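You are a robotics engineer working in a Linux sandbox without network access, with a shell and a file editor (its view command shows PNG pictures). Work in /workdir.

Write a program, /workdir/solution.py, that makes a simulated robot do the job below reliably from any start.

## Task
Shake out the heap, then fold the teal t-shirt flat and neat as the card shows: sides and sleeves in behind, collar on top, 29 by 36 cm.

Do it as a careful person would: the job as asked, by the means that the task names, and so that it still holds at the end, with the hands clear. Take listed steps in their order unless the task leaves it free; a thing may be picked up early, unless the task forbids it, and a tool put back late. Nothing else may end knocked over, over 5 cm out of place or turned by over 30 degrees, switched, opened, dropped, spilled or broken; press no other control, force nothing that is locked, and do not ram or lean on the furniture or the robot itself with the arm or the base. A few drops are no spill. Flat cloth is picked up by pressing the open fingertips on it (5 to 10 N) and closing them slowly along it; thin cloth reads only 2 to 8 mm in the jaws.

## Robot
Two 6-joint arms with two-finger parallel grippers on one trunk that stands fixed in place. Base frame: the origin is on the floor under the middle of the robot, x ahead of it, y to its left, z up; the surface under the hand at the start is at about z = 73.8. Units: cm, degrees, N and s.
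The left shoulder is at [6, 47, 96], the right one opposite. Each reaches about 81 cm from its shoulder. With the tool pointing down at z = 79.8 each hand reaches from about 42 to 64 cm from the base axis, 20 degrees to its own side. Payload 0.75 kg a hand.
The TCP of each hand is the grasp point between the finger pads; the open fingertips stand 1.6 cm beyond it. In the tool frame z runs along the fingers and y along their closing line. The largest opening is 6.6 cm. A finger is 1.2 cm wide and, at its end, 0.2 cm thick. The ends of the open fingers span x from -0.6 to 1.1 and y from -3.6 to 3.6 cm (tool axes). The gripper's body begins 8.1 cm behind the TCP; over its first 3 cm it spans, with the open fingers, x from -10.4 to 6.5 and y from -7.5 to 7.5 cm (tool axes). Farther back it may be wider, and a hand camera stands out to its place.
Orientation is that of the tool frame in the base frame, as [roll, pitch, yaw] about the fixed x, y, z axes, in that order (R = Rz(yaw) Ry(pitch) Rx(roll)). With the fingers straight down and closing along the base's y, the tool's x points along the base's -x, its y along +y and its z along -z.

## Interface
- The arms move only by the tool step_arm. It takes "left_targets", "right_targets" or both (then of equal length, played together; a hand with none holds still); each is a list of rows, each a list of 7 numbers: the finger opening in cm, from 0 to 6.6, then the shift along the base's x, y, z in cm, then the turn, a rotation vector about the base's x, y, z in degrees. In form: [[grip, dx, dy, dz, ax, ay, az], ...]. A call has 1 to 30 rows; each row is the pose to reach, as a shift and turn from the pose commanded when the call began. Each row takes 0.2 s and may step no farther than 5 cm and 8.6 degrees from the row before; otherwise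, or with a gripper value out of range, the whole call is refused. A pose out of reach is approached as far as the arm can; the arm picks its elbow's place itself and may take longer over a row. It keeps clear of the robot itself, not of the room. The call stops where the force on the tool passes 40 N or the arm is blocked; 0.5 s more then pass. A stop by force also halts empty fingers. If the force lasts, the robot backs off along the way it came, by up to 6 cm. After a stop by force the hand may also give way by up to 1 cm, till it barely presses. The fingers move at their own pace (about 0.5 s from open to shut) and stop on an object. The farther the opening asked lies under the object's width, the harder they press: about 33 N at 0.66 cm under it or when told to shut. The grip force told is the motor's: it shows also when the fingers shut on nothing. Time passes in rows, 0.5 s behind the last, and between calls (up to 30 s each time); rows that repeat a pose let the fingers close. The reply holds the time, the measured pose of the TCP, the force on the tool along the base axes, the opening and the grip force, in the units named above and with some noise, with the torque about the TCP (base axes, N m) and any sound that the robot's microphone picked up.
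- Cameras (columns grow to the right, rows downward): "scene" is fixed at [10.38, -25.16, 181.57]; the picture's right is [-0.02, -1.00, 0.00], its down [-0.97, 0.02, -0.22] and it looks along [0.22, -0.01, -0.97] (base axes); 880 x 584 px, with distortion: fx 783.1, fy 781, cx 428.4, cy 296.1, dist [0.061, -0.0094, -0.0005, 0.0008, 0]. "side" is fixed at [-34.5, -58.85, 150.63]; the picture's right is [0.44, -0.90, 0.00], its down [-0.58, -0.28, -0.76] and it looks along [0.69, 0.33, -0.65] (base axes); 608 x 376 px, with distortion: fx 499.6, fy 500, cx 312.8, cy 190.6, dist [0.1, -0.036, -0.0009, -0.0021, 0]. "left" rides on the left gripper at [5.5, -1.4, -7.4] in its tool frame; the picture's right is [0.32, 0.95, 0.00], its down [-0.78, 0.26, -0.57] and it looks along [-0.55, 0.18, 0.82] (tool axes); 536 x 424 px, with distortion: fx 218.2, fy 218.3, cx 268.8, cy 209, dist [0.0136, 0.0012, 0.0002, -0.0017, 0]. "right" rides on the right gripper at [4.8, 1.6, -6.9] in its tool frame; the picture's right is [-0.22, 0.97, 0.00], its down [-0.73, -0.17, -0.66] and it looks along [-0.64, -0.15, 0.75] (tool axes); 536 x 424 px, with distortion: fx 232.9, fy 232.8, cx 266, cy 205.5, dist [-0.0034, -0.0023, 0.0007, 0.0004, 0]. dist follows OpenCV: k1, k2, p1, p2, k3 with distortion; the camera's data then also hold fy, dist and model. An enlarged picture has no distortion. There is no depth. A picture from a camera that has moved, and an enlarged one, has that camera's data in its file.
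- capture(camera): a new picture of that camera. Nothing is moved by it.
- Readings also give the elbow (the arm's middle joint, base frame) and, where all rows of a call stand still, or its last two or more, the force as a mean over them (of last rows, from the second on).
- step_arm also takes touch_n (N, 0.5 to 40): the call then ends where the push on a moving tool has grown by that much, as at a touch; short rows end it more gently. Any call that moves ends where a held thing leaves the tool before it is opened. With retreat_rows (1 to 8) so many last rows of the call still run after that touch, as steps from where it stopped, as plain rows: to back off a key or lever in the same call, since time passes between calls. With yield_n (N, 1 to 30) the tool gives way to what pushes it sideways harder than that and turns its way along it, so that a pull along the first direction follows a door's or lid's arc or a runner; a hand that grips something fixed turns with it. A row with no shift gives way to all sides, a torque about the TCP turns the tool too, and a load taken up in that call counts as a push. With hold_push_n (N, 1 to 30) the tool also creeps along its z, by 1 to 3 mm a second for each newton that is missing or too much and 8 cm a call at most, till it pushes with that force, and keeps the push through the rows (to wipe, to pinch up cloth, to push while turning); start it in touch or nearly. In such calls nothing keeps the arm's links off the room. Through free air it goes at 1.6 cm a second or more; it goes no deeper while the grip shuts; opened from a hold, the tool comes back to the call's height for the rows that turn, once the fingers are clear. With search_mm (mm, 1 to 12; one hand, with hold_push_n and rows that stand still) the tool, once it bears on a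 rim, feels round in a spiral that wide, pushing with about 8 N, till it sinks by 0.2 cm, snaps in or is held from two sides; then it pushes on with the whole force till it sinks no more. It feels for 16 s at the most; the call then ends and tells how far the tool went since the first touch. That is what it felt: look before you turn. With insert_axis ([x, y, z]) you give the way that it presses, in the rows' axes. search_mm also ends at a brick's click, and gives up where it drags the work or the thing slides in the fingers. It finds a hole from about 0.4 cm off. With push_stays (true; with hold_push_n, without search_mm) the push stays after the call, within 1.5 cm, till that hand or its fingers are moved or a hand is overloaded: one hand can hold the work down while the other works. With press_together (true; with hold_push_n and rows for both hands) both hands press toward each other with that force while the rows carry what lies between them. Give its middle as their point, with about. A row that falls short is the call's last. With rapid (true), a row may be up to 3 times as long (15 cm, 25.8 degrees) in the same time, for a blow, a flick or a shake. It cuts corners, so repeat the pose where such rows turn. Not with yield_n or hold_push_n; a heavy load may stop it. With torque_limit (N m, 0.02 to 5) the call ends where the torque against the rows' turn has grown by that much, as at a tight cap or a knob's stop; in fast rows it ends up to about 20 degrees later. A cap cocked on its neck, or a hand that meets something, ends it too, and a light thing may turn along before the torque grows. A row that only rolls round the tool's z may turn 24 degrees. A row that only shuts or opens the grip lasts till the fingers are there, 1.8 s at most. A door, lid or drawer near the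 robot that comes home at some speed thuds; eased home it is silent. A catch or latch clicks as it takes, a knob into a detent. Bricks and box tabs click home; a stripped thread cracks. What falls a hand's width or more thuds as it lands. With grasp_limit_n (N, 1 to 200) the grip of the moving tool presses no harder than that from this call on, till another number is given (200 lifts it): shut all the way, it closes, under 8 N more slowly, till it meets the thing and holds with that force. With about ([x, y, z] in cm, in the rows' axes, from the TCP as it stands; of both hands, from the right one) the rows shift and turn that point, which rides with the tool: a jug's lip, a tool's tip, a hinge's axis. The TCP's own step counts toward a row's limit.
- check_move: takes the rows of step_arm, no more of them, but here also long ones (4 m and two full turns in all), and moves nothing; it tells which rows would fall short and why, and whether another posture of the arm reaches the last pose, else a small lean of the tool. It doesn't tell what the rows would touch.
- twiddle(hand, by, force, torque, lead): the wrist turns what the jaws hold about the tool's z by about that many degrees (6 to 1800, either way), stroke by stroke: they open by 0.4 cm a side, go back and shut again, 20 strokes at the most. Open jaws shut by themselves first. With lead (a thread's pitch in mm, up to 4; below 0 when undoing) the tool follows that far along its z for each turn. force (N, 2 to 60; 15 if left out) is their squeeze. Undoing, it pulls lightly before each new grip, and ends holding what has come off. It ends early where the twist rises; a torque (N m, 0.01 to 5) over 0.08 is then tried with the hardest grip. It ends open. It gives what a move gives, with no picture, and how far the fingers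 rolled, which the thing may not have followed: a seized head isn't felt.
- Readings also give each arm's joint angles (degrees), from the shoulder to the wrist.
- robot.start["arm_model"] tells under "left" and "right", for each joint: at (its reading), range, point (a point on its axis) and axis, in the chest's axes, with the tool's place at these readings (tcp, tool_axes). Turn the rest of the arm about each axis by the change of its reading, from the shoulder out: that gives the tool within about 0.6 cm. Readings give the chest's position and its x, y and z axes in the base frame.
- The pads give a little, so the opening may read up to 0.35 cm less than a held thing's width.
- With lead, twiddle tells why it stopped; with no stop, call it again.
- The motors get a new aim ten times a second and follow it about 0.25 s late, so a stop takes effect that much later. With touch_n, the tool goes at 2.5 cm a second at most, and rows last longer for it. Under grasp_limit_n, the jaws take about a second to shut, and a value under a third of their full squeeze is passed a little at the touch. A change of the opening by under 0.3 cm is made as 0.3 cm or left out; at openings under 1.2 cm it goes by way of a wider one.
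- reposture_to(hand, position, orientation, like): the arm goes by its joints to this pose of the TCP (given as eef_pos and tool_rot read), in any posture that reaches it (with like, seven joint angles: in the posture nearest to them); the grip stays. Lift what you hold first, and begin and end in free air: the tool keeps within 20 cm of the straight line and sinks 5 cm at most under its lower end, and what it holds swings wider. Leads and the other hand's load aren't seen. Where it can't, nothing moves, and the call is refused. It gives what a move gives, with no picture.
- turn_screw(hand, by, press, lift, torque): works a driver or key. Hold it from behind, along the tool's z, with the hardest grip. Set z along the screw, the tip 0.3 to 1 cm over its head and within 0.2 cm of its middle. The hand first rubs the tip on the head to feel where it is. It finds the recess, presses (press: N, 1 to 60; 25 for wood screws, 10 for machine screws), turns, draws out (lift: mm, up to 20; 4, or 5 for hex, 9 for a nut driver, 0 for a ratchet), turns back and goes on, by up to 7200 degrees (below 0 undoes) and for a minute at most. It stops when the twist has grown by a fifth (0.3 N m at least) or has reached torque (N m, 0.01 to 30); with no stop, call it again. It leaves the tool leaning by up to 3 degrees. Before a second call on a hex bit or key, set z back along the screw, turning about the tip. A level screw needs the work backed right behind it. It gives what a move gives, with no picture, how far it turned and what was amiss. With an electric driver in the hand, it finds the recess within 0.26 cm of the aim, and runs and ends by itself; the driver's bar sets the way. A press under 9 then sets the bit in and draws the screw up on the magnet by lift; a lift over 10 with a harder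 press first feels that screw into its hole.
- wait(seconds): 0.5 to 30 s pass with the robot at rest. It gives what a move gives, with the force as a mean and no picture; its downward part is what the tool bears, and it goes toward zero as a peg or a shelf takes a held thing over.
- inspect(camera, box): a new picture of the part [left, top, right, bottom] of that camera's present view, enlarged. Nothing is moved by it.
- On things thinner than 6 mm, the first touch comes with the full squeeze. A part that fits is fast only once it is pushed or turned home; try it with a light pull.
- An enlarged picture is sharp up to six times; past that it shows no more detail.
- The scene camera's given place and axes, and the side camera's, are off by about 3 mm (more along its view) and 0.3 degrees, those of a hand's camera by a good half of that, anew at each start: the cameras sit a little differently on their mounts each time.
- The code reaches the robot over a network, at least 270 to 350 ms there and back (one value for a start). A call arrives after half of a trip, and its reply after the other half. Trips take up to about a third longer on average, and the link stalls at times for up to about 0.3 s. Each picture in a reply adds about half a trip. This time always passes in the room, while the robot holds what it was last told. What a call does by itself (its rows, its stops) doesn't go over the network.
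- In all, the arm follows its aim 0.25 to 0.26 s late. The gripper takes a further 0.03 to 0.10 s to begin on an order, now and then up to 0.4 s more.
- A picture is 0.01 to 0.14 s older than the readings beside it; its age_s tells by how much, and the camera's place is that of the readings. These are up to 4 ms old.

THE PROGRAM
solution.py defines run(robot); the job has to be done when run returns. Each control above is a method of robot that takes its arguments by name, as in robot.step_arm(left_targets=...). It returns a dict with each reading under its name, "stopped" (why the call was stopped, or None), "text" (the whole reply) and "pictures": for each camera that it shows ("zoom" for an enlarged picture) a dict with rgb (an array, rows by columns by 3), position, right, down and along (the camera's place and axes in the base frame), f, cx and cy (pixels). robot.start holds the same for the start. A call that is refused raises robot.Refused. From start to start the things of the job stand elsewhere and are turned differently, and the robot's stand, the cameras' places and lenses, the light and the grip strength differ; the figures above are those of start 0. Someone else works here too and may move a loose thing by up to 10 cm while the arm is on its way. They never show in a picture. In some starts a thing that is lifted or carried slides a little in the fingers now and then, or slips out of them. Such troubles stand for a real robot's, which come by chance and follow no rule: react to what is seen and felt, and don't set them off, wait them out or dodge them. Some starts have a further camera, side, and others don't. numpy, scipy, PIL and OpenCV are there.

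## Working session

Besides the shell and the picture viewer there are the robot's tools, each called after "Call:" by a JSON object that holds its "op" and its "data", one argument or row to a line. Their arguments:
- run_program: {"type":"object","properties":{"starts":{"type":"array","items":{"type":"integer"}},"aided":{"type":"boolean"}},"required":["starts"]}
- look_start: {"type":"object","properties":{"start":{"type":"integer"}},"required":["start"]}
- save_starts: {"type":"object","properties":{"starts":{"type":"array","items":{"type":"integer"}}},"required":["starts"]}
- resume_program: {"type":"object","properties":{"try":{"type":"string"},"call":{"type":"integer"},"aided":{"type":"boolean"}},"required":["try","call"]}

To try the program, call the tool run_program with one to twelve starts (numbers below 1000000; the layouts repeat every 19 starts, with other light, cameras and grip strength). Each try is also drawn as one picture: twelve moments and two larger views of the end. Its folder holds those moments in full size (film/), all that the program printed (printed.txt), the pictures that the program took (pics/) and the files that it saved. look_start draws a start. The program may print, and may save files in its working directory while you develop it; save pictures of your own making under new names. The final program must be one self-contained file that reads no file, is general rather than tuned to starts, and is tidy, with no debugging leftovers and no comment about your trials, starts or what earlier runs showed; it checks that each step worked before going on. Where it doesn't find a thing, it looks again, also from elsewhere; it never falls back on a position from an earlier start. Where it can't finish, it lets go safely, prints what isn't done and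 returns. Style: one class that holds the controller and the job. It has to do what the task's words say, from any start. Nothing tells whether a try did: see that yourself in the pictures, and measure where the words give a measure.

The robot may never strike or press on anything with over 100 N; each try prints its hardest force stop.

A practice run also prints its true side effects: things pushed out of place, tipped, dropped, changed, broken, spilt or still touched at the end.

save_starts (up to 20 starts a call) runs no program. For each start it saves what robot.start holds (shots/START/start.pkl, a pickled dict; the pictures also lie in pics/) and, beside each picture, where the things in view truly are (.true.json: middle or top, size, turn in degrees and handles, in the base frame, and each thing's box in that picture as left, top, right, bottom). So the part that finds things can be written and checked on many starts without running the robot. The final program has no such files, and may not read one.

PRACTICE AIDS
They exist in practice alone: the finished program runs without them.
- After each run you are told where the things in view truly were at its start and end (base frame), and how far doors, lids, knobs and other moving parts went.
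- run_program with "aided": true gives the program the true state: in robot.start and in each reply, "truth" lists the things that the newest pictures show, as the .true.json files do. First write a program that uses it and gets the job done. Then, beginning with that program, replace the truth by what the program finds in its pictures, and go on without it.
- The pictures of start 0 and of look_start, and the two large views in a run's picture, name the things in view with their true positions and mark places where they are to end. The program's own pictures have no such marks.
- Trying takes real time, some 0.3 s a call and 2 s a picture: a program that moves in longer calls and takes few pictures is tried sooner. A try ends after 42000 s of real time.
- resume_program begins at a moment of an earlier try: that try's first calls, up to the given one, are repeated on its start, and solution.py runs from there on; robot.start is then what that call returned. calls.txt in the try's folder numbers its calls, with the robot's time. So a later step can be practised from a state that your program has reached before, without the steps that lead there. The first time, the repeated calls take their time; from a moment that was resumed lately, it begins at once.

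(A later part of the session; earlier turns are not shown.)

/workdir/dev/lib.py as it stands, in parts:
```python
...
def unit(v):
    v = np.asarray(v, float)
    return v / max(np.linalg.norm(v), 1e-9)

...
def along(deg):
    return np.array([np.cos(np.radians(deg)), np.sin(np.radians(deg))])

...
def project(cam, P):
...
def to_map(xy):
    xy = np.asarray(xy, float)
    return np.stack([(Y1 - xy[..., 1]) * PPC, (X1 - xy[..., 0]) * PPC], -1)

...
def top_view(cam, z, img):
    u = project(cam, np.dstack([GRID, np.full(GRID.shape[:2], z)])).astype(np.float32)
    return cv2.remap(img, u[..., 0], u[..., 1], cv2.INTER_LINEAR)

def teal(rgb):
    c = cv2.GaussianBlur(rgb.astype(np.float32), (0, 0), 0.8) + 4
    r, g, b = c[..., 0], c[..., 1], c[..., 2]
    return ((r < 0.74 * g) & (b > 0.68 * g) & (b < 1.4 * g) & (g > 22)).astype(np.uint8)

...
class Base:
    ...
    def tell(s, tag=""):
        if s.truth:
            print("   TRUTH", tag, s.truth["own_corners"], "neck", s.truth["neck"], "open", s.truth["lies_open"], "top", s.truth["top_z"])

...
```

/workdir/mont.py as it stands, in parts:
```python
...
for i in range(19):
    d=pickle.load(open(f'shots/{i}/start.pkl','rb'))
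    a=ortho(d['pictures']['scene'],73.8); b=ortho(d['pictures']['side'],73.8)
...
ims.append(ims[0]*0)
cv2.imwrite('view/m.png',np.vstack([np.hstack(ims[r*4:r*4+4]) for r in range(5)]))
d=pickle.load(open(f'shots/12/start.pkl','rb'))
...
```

Call:
{"op": "run_program", "data": {
  "starts": [0,1,3,5],
  "aided": true
}}

```text
start 0: the program ran to its end; ended at 49 s after 23 calls; force stops 1, the hardest at 40 N; side effects: crew shirt is still touched; picture: runs/003_start0/film.png
truly, at the start (base frame, cm): teal t-shirt middle [35.5, -13.3, 78.2], its own corners (two of the hem, then the upper outer ends) [[42.1, -20.0, 74.2], [33.3, -13.7, 74.0], [50.2, -11.4, 75.0], [35.3, -22.4, 74.0]], the middle of its top edge [30.8, -2.9, 74.3], 12% lying open; folding card middle [37.9, -62.9, 83.7], turned -141.0 degrees
truly, at the end (base frame, cm): teal t-shirt middle [57.1, -5.9, 117.3], its own corners (two of the hem, then the upper outer ends) [[62.5, -31.0, 90.9], [58.6, 11.1, 85.8], [56.8, 33.9, 127.1], [53.0, -33.7, 121.8]], the middle of its top edge [55.6, -1.8, 113.5], 12% lying open
40.0, -15.2, 75.6], [47.4, -16.8, 74.0], [29.6, -4.3, 74.0], [40.9, -13.3, 74.0]] neck [28.9, -10.4, 74.8] open 0.16 top 88.8
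#8 inspect real 7/181 2.90 times; it has an f, cx and cy of its own
#9 step_arm real 27/208 t=19.0 | l [31.35, -3.12, 78.6] err [-0.9  0.2  0.7] F [0.0, -0.7, 0.6] w 4.00 gf 0.0
#10 step_arm real 18/226 t=20.7 | l [32.45, -3.57, 75.66] err [-0.6  0.   1.2] F [-3.0, 4.7, 10.3] w 4.00 gf 0.4
#11 step_arm real 84/310 t=27.7 | l [32.33, -3.86, 75.69] err [-0.8 -0.2  1.2] F [-2.7, 2.1, 10.7] w 0.72 gf 3.7
#12 step_arm real 62/372 t=33.1 | l [34.95, -2.35, 149.81] err [-0.  -0.4 -0.2] F [-2.7, 3.2, -5.2] w 0.23 gf 27.7 | r [20.39, -24.06, 111.79] err [-0.2  0.2 -0.2] F [-0.4, 0.9, -0.6] w 6.55 gf 0.0
#13 capture real 4/375
   TRUTH hang [[37.7, -3.2, 75.2], [46.6, -2.5, 98.3], [37.8, -3.7, 149.7], [32.6, -3.7, 81.6]] neck [43.2, 0.2, 114.7] open 0.08 top 151.4
lowest [ 48.58725163 -11.84534658  81.83606741] top [ 35.  -2. 150.]
#14 capture real 5/380
#15 step_arm real 31/411 t=37.1 | l [51.77, 25.03, 112.37] err [-0.2  0.   0.4] F [-5.0, 2.0, -3.0] w 0.23 gf 27.1
#16 capture real 7/417
   TRUTH trail [[36.5, -2.1, 74.0], [47.2, 4.3, 74.0], [53.1, 25.8, 109.0], [31.6, -3.5, 74.0]] neck [45.2, 18.8, 74.6] open 0.21 top 112.1
#17 inspect real 9/427 2.90 times; it has an f, cx and cy of its own
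#18 step_arm real 24/451 t=40.4 | r [28.57, -10.33, 78.21] err [-0.  -0.1  0.3] F [0.2, -0.3, 0.4] w 3.98 gf 0.1
#19 step_arm real 17/469 t=42.2 | r [28.56, -10.34, 75.41] err [-0.  -0.3  1. ] F [0.0, -2.7, 7.8] w 3.98 gf 0.0 STOPPED stopped in row 3 (right hand): the force on the tool passed its limit at 40 N (the readings are from after the stop); the commanded pose is now the measured one stops so far: 1, the hardest at 40 N stopped in row 3 (right hand): the force on the tool passed its limit at 40 N (the readings are from after the stop); the commanded pose is now the measured one
#20 step_arm real 53/521 t=45.6 | r [28.43, -10.24, 75.44] err [-0.1  0.1  0. ] F [-0.1, 0.8, 4.7] w 0.25 gf 33.0 stops so far: 1, the hardest at 40 N
#21 step_arm real 31/552 t=48.0 | l [55.15, 35.28, 129.41] err [ 0.1 -2.7 -0.6] F [-1.1, -7.1, -1.6] w 0.28 gf 28.4 | r [54.77, -35.09, 129.7] err [-0.2  2.9 -0.3] F [-2.7, 6.2, -3.4] w 0.25 gf 33.1 stops so far: 1, the hardest at 40 N
#22 capture real 5/557
   TRUTH both [[57.7, -31.5, 90.4], [61.9, 11.2, 86.0], [56.8, 33.9, 127.1], [53.1, -34.3, 121.9]] neck [54.5, -1.7, 113.6] open 0.13 top 132.2
#23 capture real 6/563

start 1: the program ran to its end; ended at 42 s after 23 calls; force stops 0; side effects: crew shirt is still touched; picture: runs/003_start1/film.png
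truly, at the start (base frame, cm): teal t-shirt middle [34.7, -4.2, 79.2], its own corners (two of the hem, then the upper outer ends) [[31.3, 4.3, 74.0], [31.9, 1.3, 73.9], [24.9, -1.8, 76.4], [26.2, -2.0, 73.9]], the middle of its top edge [36.2, -6.9, 82.5], 10% lying open
truly, at the end (base frame, cm): teal t-shirt middle [57.0, -37.8, 95.5], its own corners (two of the hem, then the upper outer ends) [[51.2, -29.2, 74.5], [50.7, -41.0, 85.6], [53.7, -37.1, 127.1], [59.6, -39.9, 73.9]], the middle of its top edge [49.9, -44.1, 94.0], 10% lying open
owest [35.68969402 -6.50867935 99.50045546] top [ 38.  -5. 154.]
#5 capture real 3/115
#6 step_arm real 36/151 t=14.5 | r [42.08, -34.97, 98.48] err [0.1 0.  0.2] F [0.7, -0.6, 0.3] w 0.73 gf 11.8
#7 capture real 5/156
   TRUTH trail [[44.8, -1.8, 74.0], [36.7, -6.4, 73.9], [46.0, -13.4, 76.5], [35.5, -33.7, 84.6]] neck [39.4, -35.7, 89.0] open 0.19 top 100.1
#8 inspect real 7/163 2.92 times; it has an f, cx and cy of its own
#9 step_arm real 30/194 t=17.9 | l [44.8, -2.41, 78.2] err [-0.2  0.2  0.4] F [0.7, -2.0, 0.4] w 4.04 gf 0.0
#10 step_arm real 17/211 t=19.3 | l [45.03, -2.52, 75.85] err [-0.2  0.4  1.6] F [-10.9, 12.3, 19.5] w 3.99 gf 0.0
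#11 step_arm real 27/238 t=21.5 | l [45.79, -2.6, 75.83] err [0.5 0.3 1.5] F [-2.2, 3.7, 12.1] w 0.16 gf 21.4
#12 step_arm real 56/294 t=26.7 | l [35.41, -2.77, 149.36] err [ 0.4 -0.8 -0.6] F [-2.8, 3.5, -5.4] w 0.15 gf 21.5 | r [20.66, -24.41, 112.0] err [ 0.  -0.1  0. ] F [0.2, 0.1, 0.4] w 6.60 gf 0.0
#13 capture real 5/299
   TRUTH hang [[38.1, -3.7, 149.4], [42.0, 1.3, 103.0], [25.1, -13.8, 73.9], [36.7, -9.3, 92.0]] neck [45.8, -4.0, 77.3] open 0.09 top 149.9
lowest [ 47.30223511 -10.65712841  82.1628251 ] top [ 35.  -2. 150.]
#14 capture real 6/304
#15 step_arm real 29/333 t=30.0 | l [40.99, 5.72, 131.44] err [-11.  -19.3  19.9] F [-1.1, -0.3, 0.8] w 0.00 gf 13.1 STOPPED stopped in row 5 (left hand): the held thing left the tool; the commanded pose is now the measured one stopped in row 5 (left hand): the held thing left the tool; the commanded pose is now the measured one
#16 capture real 6/339
   TRUTH trail [[53.6, 3.7, 74.4], [42.6, 9.6, 74.1], [25.1, -13.8, 73.9], [38.1, -8.4, 75.0]] neck [45.3, -1.5, 74.5] open 0.17 top 84.7
#17 inspect real 7/346 2.92 times; it has an f, cx and cy of its own
#18 step_arm real 1/348 t=33.0 | r [25.32, -11.82, 78.45] err [ 0.1 -0.2  0.6] F [0.4, 0.4, 0.8] w 4.04 gf 0.0
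#19 step_arm real 11/359 t=34.4 | r [25.49, -11.56, 75.51] err [ 0.3 -0.   1.2] F [-2.3, -3.5, 19.1] w 4.02 gf 0.2
#20 step_arm real 62/421 t=38.2 | r [25.78, -11.5, 75.44] err [0.6 0.  1.1] F [0.9, -2.3, 16.8] w 0.34 gf 23.6
#21 step_arm real 34/455 t=40.7 | l [55.05, 38.13, 130.04] err [0.  0.1 0. ] F [-2.9, 0.9, -4.2] w 0.00 gf 12.7 | r [55.46, -38.6, 129.73] err [ 0.5 -0.6 -0.3] F [-2.5, -0.1, -4.2] w 0.33 gf 23.8
#22 capture real 5/460
   TRUTH both [[51.2, -29.7, 74.5], [50.5, -42.7, 86.1], [53.6, -37.1, 127.1], [59.6, -39.9, 73.9]] neck [49.5, -44.5, 94.2] open 0.09 top 131.2
#23 capture real 7/467

start 3: the program crashed; ended at 0 s after 1 calls; force stops 0; side effects: none; picture: runs/003_start3/film.png
truly, at the start (base frame, cm): teal t-shirt middle [38.3, -3.2, 77.8], its own corners (two of the hem, then the upper outer ends) [[31.3, 3.0, 73.8], [40.4, -2.7, 73.5], [23.7, -6.1, 74.5], [37.9, 5.9, 73.5]], the middle of its top edge [43.6, -13.3, 73.8], 12% lying open; folding card middle [36.0, -61.6, 83.2], turned -149.0 degrees
truly, at the end (base frame, cm): teal t-shirt middle [38.3, -3.2, 77.8], its own corners (two of the hem, then the upper outer ends) [[31.3, 3.0, 73.8], [40.4, -2.7, 73.5], [23.7, -6.1, 74.5], [37.9, 5.9, 73.5]], the middle of its top edge [43.6, -13.3, 73.8], 12% lying open; folding card middle [36.0, -61.6, 83.2], turned -149.0 degrees
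Traceback (most recent call last):
  File "solution.py", line 272, in run
    s.go({"left": s.at("left", [22, 28, 110]), "right": s.at("right", [c[0], c[1], 100])}, {"right": s.at("right", [c[0], c[1], s.table + 8]), "step": 5}, fast=True)
    ~~~~^^^^^^^^^^^^^^^^^^^^^^^^^^^^^^^^^^^^^^^^^^^^^^^^^^^^^^^^^^^^^^^^^^^^^^^^^^^^^^^^^^^^^^^^^^^^^^^^^^^^^^^^^^^^^^^^^^^^^^^^^^^^^^^^^^^^^^^^^^^^^^^^^^^^^^^^^^^^^
  File "solution.py", line 188, in go
    return s.play(s.rows(legs, 10, 18), rapid=True, **k)
           ~~~~~~^^^^^^^^^^^^^^^^^^^^^^^^^^^^^^^^^^^^^^^
  File "solution.py", line 158, in play
    r = s.call("step_arm", **args)
  File "solution.py", line 103, in call
    r = getattr(s.robot, name)(**k)
Refused: 6.61 is not a number from 0 to 6.6

start 5: the program ran to its end; ended at 64 s after 23 calls; force stops 0; side effects: crew shirt is still touched; picture: runs/003_start5/film.png
truly, at the start (base frame, cm): teal t-shirt middle [39.4, -5.8, 79.4], its own corners (two of the hem, then the upper outer ends) [[43.0, -14.2, 74.2], [42.3, -11.2, 74.2], [49.2, -7.9, 76.6], [47.9, -7.7, 74.1]], the middle of its top edge [37.8, -3.1, 82.8], 10% lying open; folding card middle [36.3, -55.1, 83.8], turned -136.0 degrees
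truly, at the end (base frame, cm): teal t-shirt middle [57.7, -1.7, 116.5], its own corners (two of the hem, then the upper outer ends) [[55.5, 23.4, 110.4], [59.8, 34.8, 107.4], [60.4, -8.5, 86.1], [57.4, -28.4, 114.3]], the middle of its top edge [59.0, -29.7, 114.2], 13% lying open
[ 0.7  0.9 -0.5] F [-2.9, -2.2, -5.4] w 0.74 gf 7.4
#4 capture real 4/245
   TRUTH hang [[43.9, -6.3, 97.1], [41.2, 0.8, 91.0], [37.9, 4.3, 114.0], [46.7, 2.7, 135.2]] neck [41.2, 0.4, 146.4] open 0.08 top 155.0
lowest [44.06093163 -0.9784968  89.28710976] top [ 38.  -5. 154.]
#5 capture real 4/250
#6 step_arm real 31/280 t=24.6 | r [42.19, -34.56, 109.1] err [0.2 0.4 0.4] F [-0.6, -0.1, -0.2] w 0.71 gf 7.1
#7 capture real 5/285
   TRUTH trail [[35.3, -16.5, 74.2], [45.2, -9.3, 75.2], [44.9, -18.0, 75.0], [39.0, -41.6, 89.1]] neck [39.6, -37.8, 98.4] open 0.18 top 110.9
#8 inspect real 8/294 2.91 times; it has an f, cx and cy of its own
#9 step_arm real 32/326 t=28.3 | l [36.82, -7.74, 78.19] err [-0.4  0.6  0.2] F [-1.1, 2.2, 0.3] w 4.00 gf 0.0
#10 step_arm real 20/346 t=29.7 | l [37.42, -8.97, 76.11] err [-0.2 -0.1  1.6] F [-2.3, 5.1, 12.6] w 4.02 gf 0.2
#11 step_arm real 102/448 t=37.2 | l [37.16, -9.48, 76.19] err [-0.5 -0.6  1.7] F [-1.3, 0.0, 9.3] w 0.38 gf 21.2
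#12 step_arm real 77/525 t=42.7 | l [35.32, -2.73, 149.55] err [ 0.3 -0.7 -0.4] F [-2.7, 3.2, -4.1] w 0.36 gf 21.5 | r [20.85, -24.56, 112.34] err [ 0.2 -0.3  0.3] F [0.4, 0.1, 0.9] w 6.58 gf 0.1
#13 capture real 5/530
   TRUTH hang [[44.2, -0.4, 131.0], [39.0, -11.6, 132.6], [37.5, 5.3, 90.9], [34.4, 3.6, 89.8]] neck [35.9, -3.8, 87.5] open 0.07 top 151.8
lowest [40.63608145 -5.81848337 85.10828197] top [ 35.  -2. 150.]
#14 capture real 7/537
#15 step_arm real 28/566 t=46.9 | l [52.1, 25.2, 108.9] err [0.1 0.2 0.1] F [-4.2, 2.4, -2.0] w 0.36 gf 21.1
#16 capture real 3/569
   TRUTH trail [[46.1, 34.8, 89.4], [53.9, 29.3, 85.7], [37.9, 1.1, 74.1], [34.2, 0.4, 74.1]] neck [37.3, -7.1, 74.2] open 0.22 top 108.2
#17 inspect real 6/575 2.92 times; it has an f, cx and cy of its own
#18 step_arm real 17/591 t=50.2 | r [25.18, -10.59, 78.28] err [-0.3 -0.2  0.2] F [0.7, 0.9, 0.6] w 4.03 gf 0.0
#19 step_arm real 12/603 t=51.7 | r [25.43, -10.33, 75.72] err [-0.4 -0.1  1.2] F [-2.2, -4.7, 19.5] w 4.03 gf 0.1
#20 step_arm real 82/685 t=59.6 | r [26.21, -10.25, 75.78] err [ 0.4 -0.   1.2] F [-1.2, -2.8, 19.9] w 0.63 gf 4.9
#21 step_arm real 29/714 t=62.5 | l [55.27, 34.76, 129.23] err [ 0.3 -3.2 -0.8] F [1.9, -7.8, 1.1] w 0.36 gf 21.2 | r [54.92, -35.06, 129.4] err [-0.1  2.9 -0.6] F [-3.0, 6.1, -4.8] w 0.43 gf 20.6
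#22 capture real 5/719
   TRUTH both [[55.3, 23.2, 110.3], [59.1, 34.8, 107.4], [56.7, -8.7, 86.1], [57.3, -28.5, 114.3]] neck [59.2, -29.7, 114.2] open 0.12 top 130.8
#23 capture real 8/727
```

```bash
cd /workdir; cat /tmp/load.txt | tail -20; ls runs
```

```text
USER       PID %CPU %MEM    VSZ   RSS TTY      STAT START   TIME COMMAND
0.00 0.00 0.00 1/141 1301
USER       PID %CPU %MEM    VSZ   RSS TTY      STAT START   TIME COMMAND
root      1190  0.2  0.0      0     0 ?        I    00:26   0:00 [kdamond.0]
0.00 0.00 0.00 2/141 1306
USER       PID %CPU %MEM    VSZ   RSS TTY      STAT START   TIME COMMAND
root      1190  0.3  0.0      0     0 ?        I    00:26   0:00 [kdamond.0]
0.08 0.02 0.01 2/141 1311
USER       PID %CPU %MEM    VSZ   RSS TTY      STAT START   TIME COMMAND
root      1190  0.3  0.0      0     0 ?        I    00:26   0:00 [kdamond.0]
0.06 0.01 0.00 2/141 1316
002_start0
003_start0
003_start1
003_start3
003_start5
```

```bash
cd /workdir; cat > sheet.py <<'E'
import sys, glob, cv2, numpy as np, os
# usage: sheet.py out cols width files...
out, cols, w = sys.argv[1], int(sys.argv[2]), int(sys.argv[3])
ims=[]
h=int(w*0.72)
for f in sys.argv[4:]:
    im=cv2.imread(f); k=min(w/im.shape[1],h/im.shape[0])
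    im=cv2.resize(im,None,fx=k,fy=k,interpolation=cv2.INTER_AREA if k<1 else cv2.INTER_CUBIC)
    c=np.zeros((h,w,3),np.uint8); c[:im.shape[0],:im.shape[1]]=im[:h,:w]
    parts=f.split('/'); name=(parts[1].split('start')[-1]+' ' if len(parts)>2 else '')+os.path.basename(f)[:-4].replace('dbg_','')
    cv2.putText(c,name,(3,14),0,0.5,(0,0,0),3);cv2.putText(c,name,(3,14),0,0.5,(0,255,255),1); ims.append(c)
while len(ims)%cols: ims.append(ims[0]*0)
cv2.imwrite(out,np.vstack([np.hstack(ims[i:i+cols]) for i in range(0,len(ims),cols)]))
E
ls runs/003_start0 runs/003_start0/pics; python3 sheet.py view/a.png 3 600 $(ls runs/003_start0/pics/*.png | grep -v 000_)
```

```text
runs/003_start0:
calls.txt
dbg_007_trail.png
dbg_016_trail.png
film
film.png
pics
printed.txt
solution.py

runs/003_start0/pics:
000_left.json
000_left.png
000_right.json
000_right.png
000_scene.json
000_scene.png
000_side.json
000_side.png
006_left.json
006_left.png
007_side.json
007_side.png
009_scene.json
009_scene.png
010_zoom.json
010_zoom.png
017_right.json
017_right.png
018_side.json
018_side.png
020_scene.json
020_scene.png
021_zoom.json
021_zoom.png
027_scene.json
027_scene.png
028_side.json
028_side.png
```

View /workdir/view/a.png

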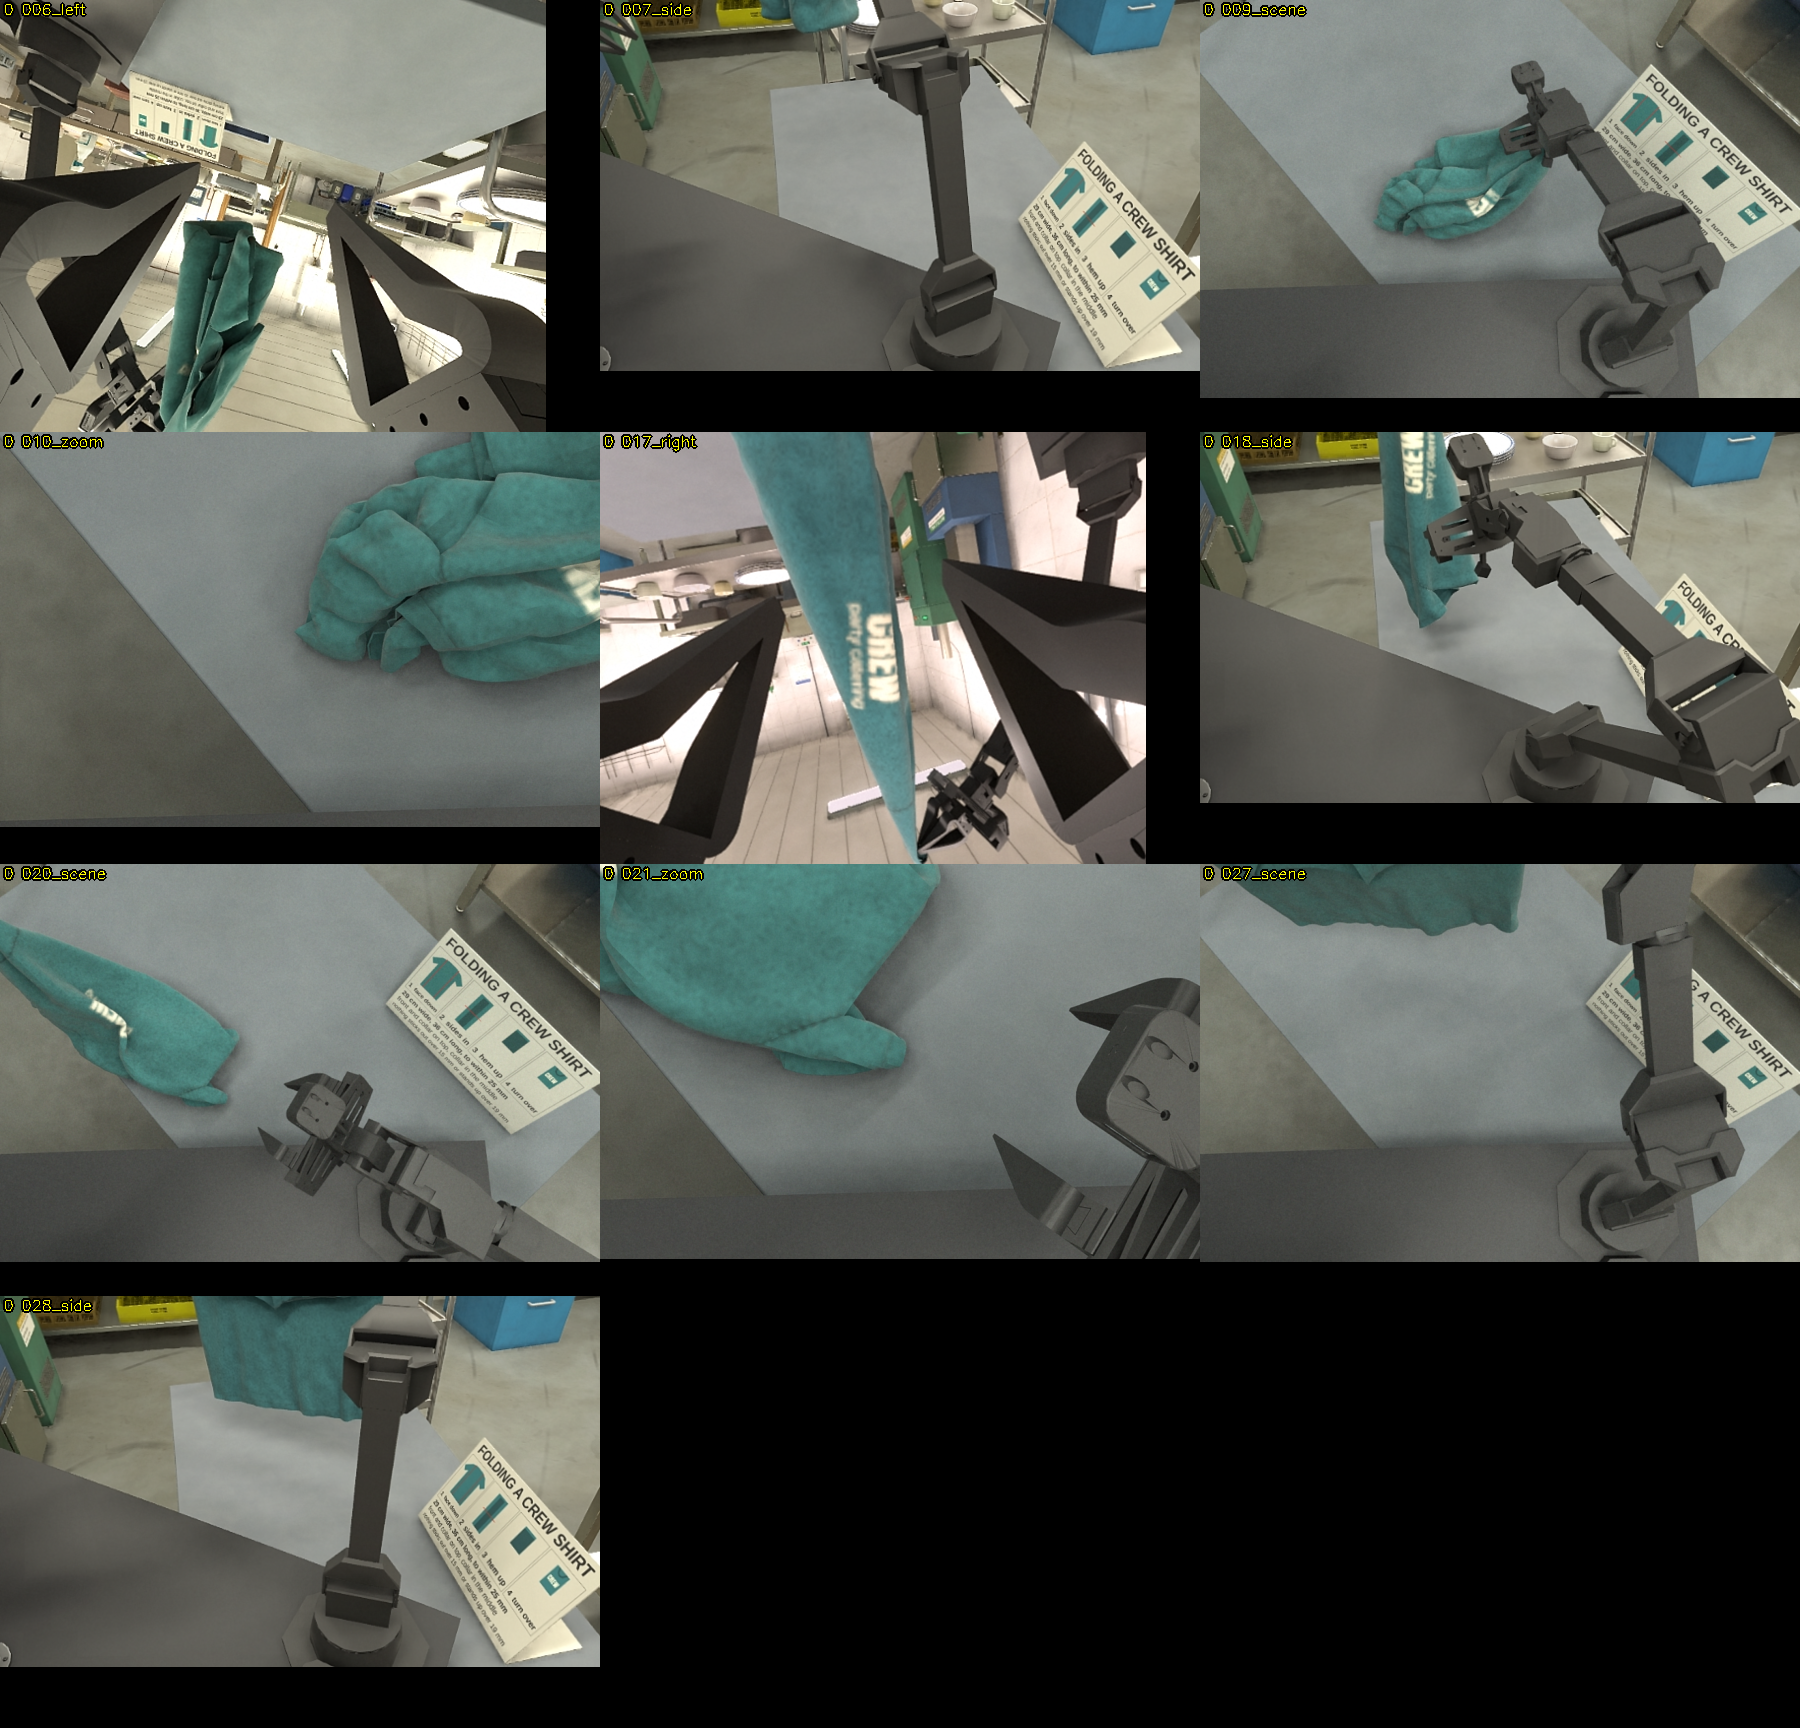

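```bash
cd /workdir; cat > dev/tab.py <<'E'
import sys; sys.path.insert(0,'dev')
from lib import *
import json
from scipy import ndimage as ni
def edge(feat,valid,angs,offs,ts,origin):
    best=None
    for a in angs:
        u=along(a); v=along(a-90)
        P=origin+offs[:,None,None]*v+ts[None,:,None]*u
        def smp(img,P):
            m=to_map(P).astype(np.float32); return cv2.remap(img,m[...,0],m[...,1],cv2.INTER_LINEAR)
        d=smp(feat,P+0.8*v)-smp(feat,P-0.8*v); ok=(smp(valid,P+1.5*v)>.99)&(smp(valid,P-1.5*v)>.99)
        yield a,np.clip(d,-.05,.05)*ok
ims=[];res={}
for i in range(19):
    d=pickle.load(open(f'shots/{i}/start.pkl','rb'))
    th=[t for c in ('scene','side','left','right') for t in json.load(open(f'shots/{i}/pics/000_{c}.true.json'))['things']]
    card=[t for t in th if 'card' in t['name']]
    z=min(c[2] for c in th[0]['own_corners'])-.15
    cam=d['pictures']['scene']
    top=top_view(cam,z,cam['rgb']); valid=top_view(cam,z,(1-cv2.dilate(teal(cam['rgb']),np.ones((7,7)))).astype(np.float32))
    c=np.log(cv2.GaussianBlur(top.astype(np.float32),(0,0),1)+3)
    feat=c[...,2]-(c[...,0]+c[...,1])/2
    o=np.array([20.,0]); out=[]
    offs=np.arange(-15,15,.25)
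    sc=[(s.sum(1).max(),a,offs[s.sum(1).argmax()]) for a,s in edge(feat,valid,np.arange(30,60,.5),offs,np.arange(0,65,.5),o)]
    _,a,v0=max(sc)
    offs=np.arange(55,90,.25)
    _,s=next(edge(feat,valid,[a],offs,np.arange(-65,65,.5),o)); v1=offs[s.sum(1).argmin()]
    offs=np.arange(45,85,.25)
    _,s2=next(edge(feat,valid,[a+90],offs,-np.arange(v0,v1,.5),o)); u1=offs[s2.sum(1).argmin()]
    cs=''
    if card:
        q=np.array(card[0]['centre'][:2])-o; cs=(round(q@along(a)-u1,1),round(q@along(a-90)-v0,1),card[0]['yaw']+180-a)
    q=np.array(th[0]['centre'][:2])-o
    print(i,'z',round(z,1),'ang',a,'v0',v0,'width',v1-v0,'u1',u1,round(s2.sum(1).min(),1),cs,'heap',round(q@along(a),1),round(q@along(a-90)-v0,1))
    res[i]=dict(z=z,a=a,v0=v0,v1=v1,u1=u1,card=card[0] if card else None,heap=th[0]['centre'])
    im=top[...,::-1].copy()
    P=[o+u*along(a)+v*along(a-90) for u,v in((-60,v0),(u1,v0),(u1,v1),(-60,v1))]
    cv2.polylines(im,[to_map(P).astype(int)],False,(0,0,255),1)
    if card:
        c=card[0]; P=[c['centre'][:2]+along(c['yaw'])*18*p+along(c['yaw']+90)*7.15*q for p,q in((1,1),(1,-1),(-1,-1),(-1,1))]
        cv2.polylines(im,[to_map(P).astype(int)],True,(255,0,0),1)
    ims.append(cv2.resize(im,None,fx=.6,fy=.6,interpolation=cv2.INTER_AREA))
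pickle.dump(res,open('dev/tables.pkl','wb'))
ims.append(ims[0]*0)
cv2.imwrite('view/m.png',np.vstack([np.hstack(ims[r*4:r*4+4]) for r in range(5)]))
E
python3 dev/tab.py
```

```text
0 z 73.8 ang 38.5 v0 0.5 width 87.0 u1 65.25 -1.0 (np.float64(-90.4), np.float64(59.9), np.float64(0.5)) heap 3.9 19.6
1 z 73.8 ang 48.0 v0 -3.0 width 69.75 u1 66.0 -2.8  heap 6.7 16.7
2 z 73.4 ang 45.5 v0 0.25 width 76.0 u1 62.5 -1.5 (np.float64(-88.5), np.float64(50.7), np.float64(-12.5)) heap 3.8 19.0
3 z 73.3 ang 43.5 v0 -1.0 width 69.5 u1 67.25 -3.0 (np.float64(-98.0), np.float64(56.7), np.float64(-12.5)) heap 11.1 15.9
4 z 74.2 ang 45.0 v0 1.0 width 73.25 u1 59.5 -1.0  heap 5.4 15.2
5 z 73.9 ang 49.0 v0 -0.75 width 65.75 u1 50.25 -0.1 (np.float64(-81.1), np.float64(49.2), np.float64(-5.0)) heap 8.4 19.2
6 z 73.2 ang 41.5 v0 -4.5 width 74.25 u1 66.75 -0.6 (np.float64(-88.5), np.float64(51.7), np.float64(20.5)) heap 10.2 17.8
7 z 74.0 ang 45.5 v0 -2.25 width 68.75 u1 47.0 -0.0  heap 7.7 16.7
8 z 73.0 ang 40.0 v0 -1.0 width 70.25 u1 45.0 0.0 (np.float64(-72.3), np.float64(52.1), np.float64(22.0)) heap 8.1 17.2
9 z 73.1 ang 46.0 v0 -2.5 width 70.25 u1 64.25 -6.4 (np.float64(-96.4), np.float64(50.9), np.float64(22.0)) heap 3.6 19.0
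10 z 74.5 ang 42.0 v0 -2.25 width 83.0 u1 66.25 -1.2  heap 5.6 18.9
11 z 73.4 ang 42.5 v0 -1.5 width 69.25 u1 49.5 -0.2 (np.float64(-81.5), np.float64(52.6), np.float64(-1.5)) heap 6.7 18.5
12 z 74.8 ang 50.5 v0 -3.5 width 78.0 u1 66.0 -1.0  heap 10.8 17.4
13 z 73.0 ang 38.5 v0 -2.25 width 70.25 u1 65.5 -4.1  heap 6.0 17.6
14 z 74.0 ang 48.5 v0 -2.25 width 69.25 u1 68.0 -6.0  heap 11.4 16.7
15 z 74.0 ang 38.0 v0 -1.0 width 80.75 u1 64.5 -5.3  heap 8.1 17.5
16 z 73.1 ang 43.5 v0 -0.25 width 69.75 u1 65.5 -4.4 (np.float64(-86.3), np.float64(56.2), np.float64(-19.5)) heap 9.2 17.9
17 z 73.4 ang 50.0 v0 -3.0 width 70.5 u1 48.75 -0.1 (np.float64(-78.3), np.float64(50.5), np.float64(-14.0)) heap 5.4 18.0
18 z 73.3 ang 40.0 v0 -0.5 width 84.25 u1 66.25 -2.5  heap 9.9 17.6
```

View /workdir/view/m.png

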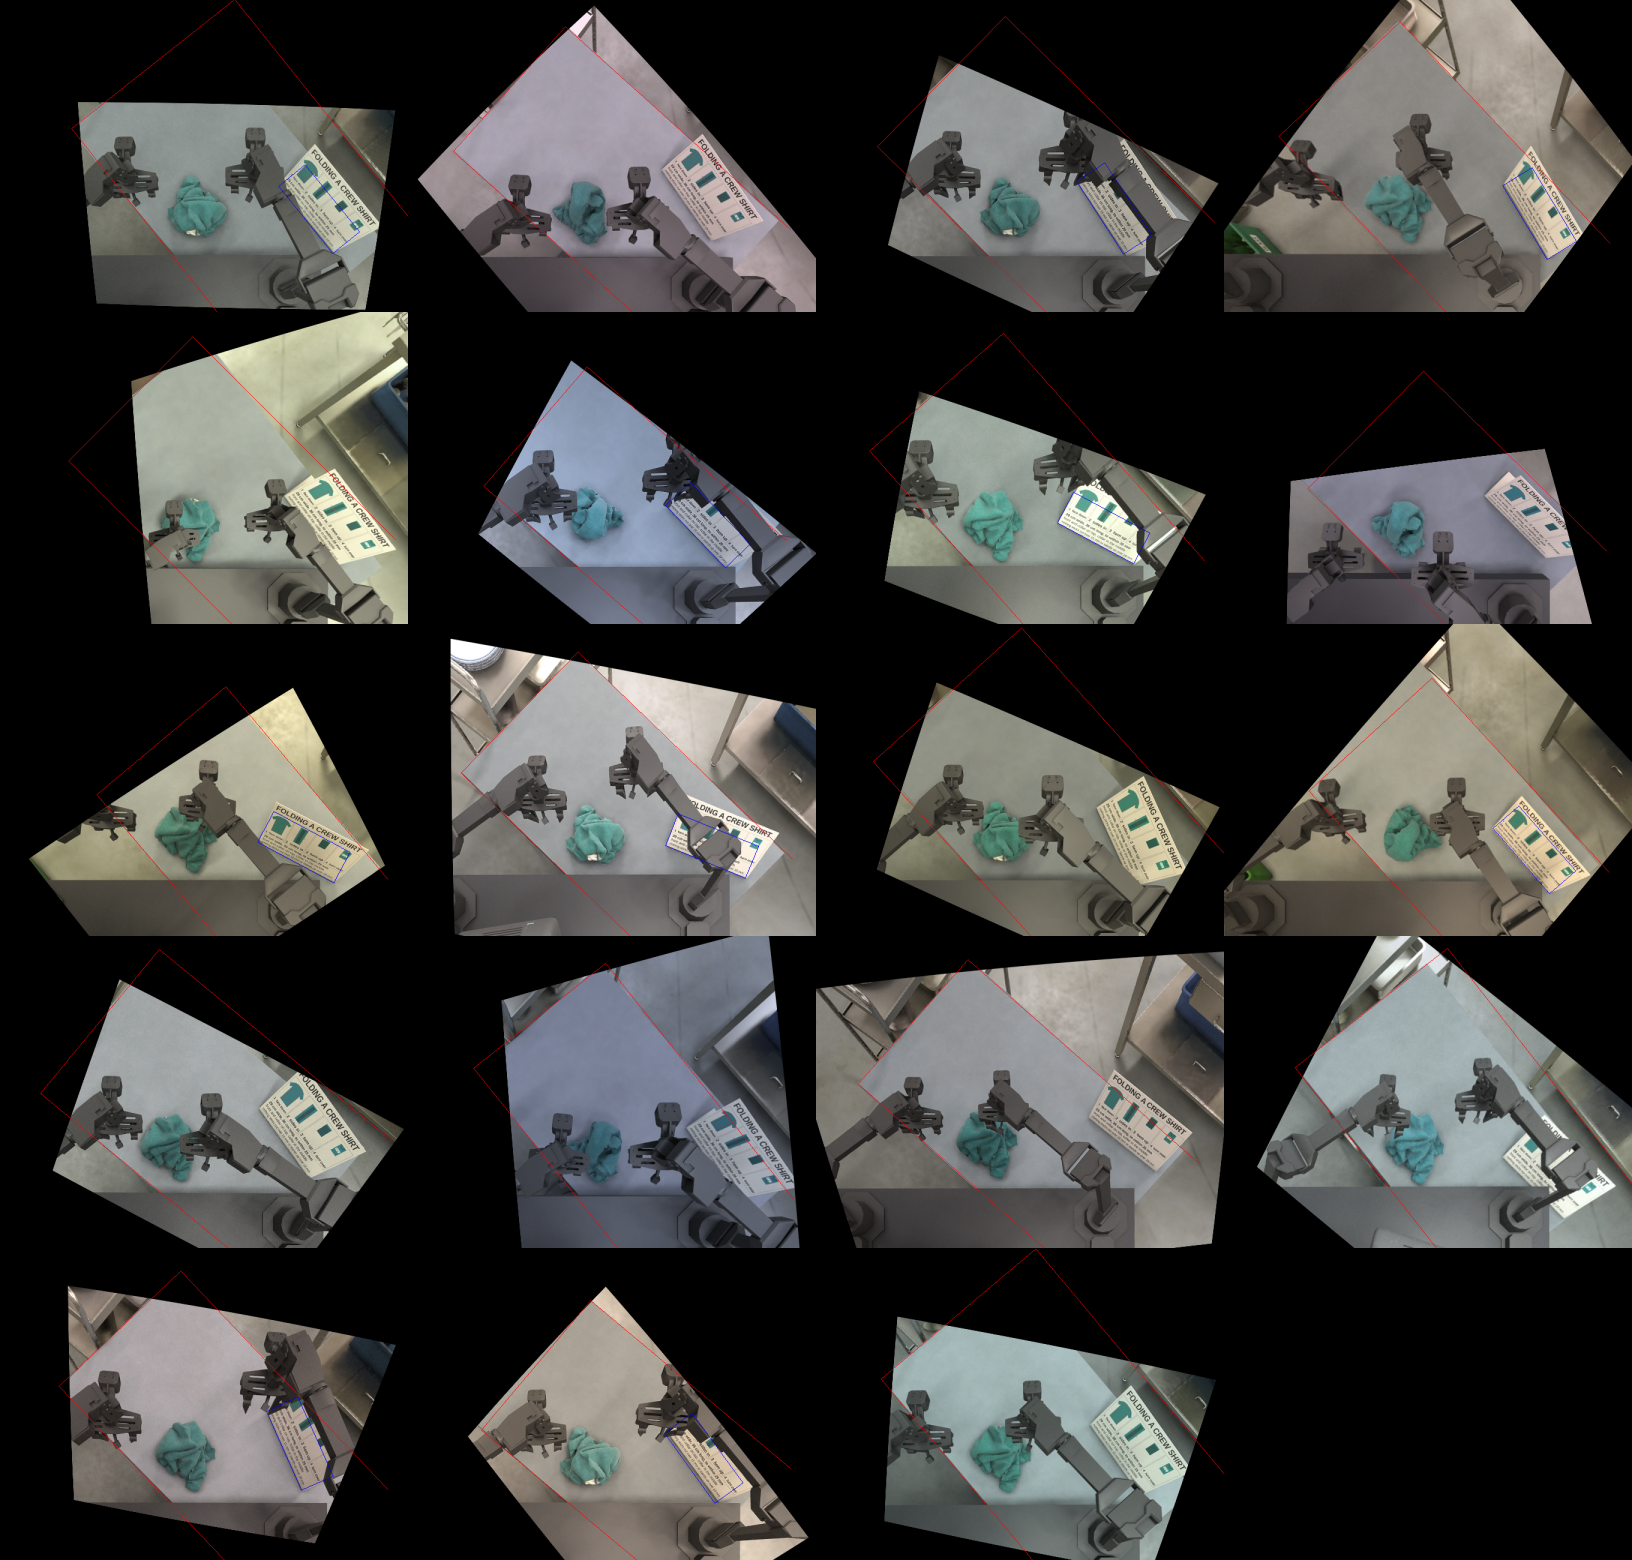

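```bash
cd /workdir; cat > dev/cardrect.py <<'E'
import sys; sys.path.insert(0,'dev')
from lib import *
import json
cam=json.load(open('runs/003_start0/pics/020_scene.json')); cam={k:(np.array(v,float) if isinstance(v,list) else v) for k,v in cam.items()}
im=cv2.imread('runs/003_start0/pics/020_scene.png')
c=np.array([37.9,-62.9,73.8]); a=np.append(along(-141),0); b=np.append(along(-51),0)
o=c-7.15*b; up=unit(14.3*b+[0,0,19.6])
k=30
S,T=np.meshgrid(np.arange(-20*k,20*k)/k,np.arange(28*k,-2*k,-1)/k)
u=project(cam,o+S[...,None]*a+T[...,None]*up).astype(np.float32)
cv2.imwrite('view/card.png',cv2.remap(im,u[...,0],u[...,1],cv2.INTER_CUBIC))
E
python3 dev/cardrect.py; cat runs/003_start0/calls.txt | tail -5; python3 sheet.py view/a.png 3 560 $(ls runs/003_start1/pics/*.png | grep -v 000_ | grep -v side) runs/003_start5/pics/*zoom.png
```

```text
19 42.2 s step_arm
20 45.6 s step_arm
21 48.0 s step_arm
22 48.4 s capture
23 49.0 s capture
```

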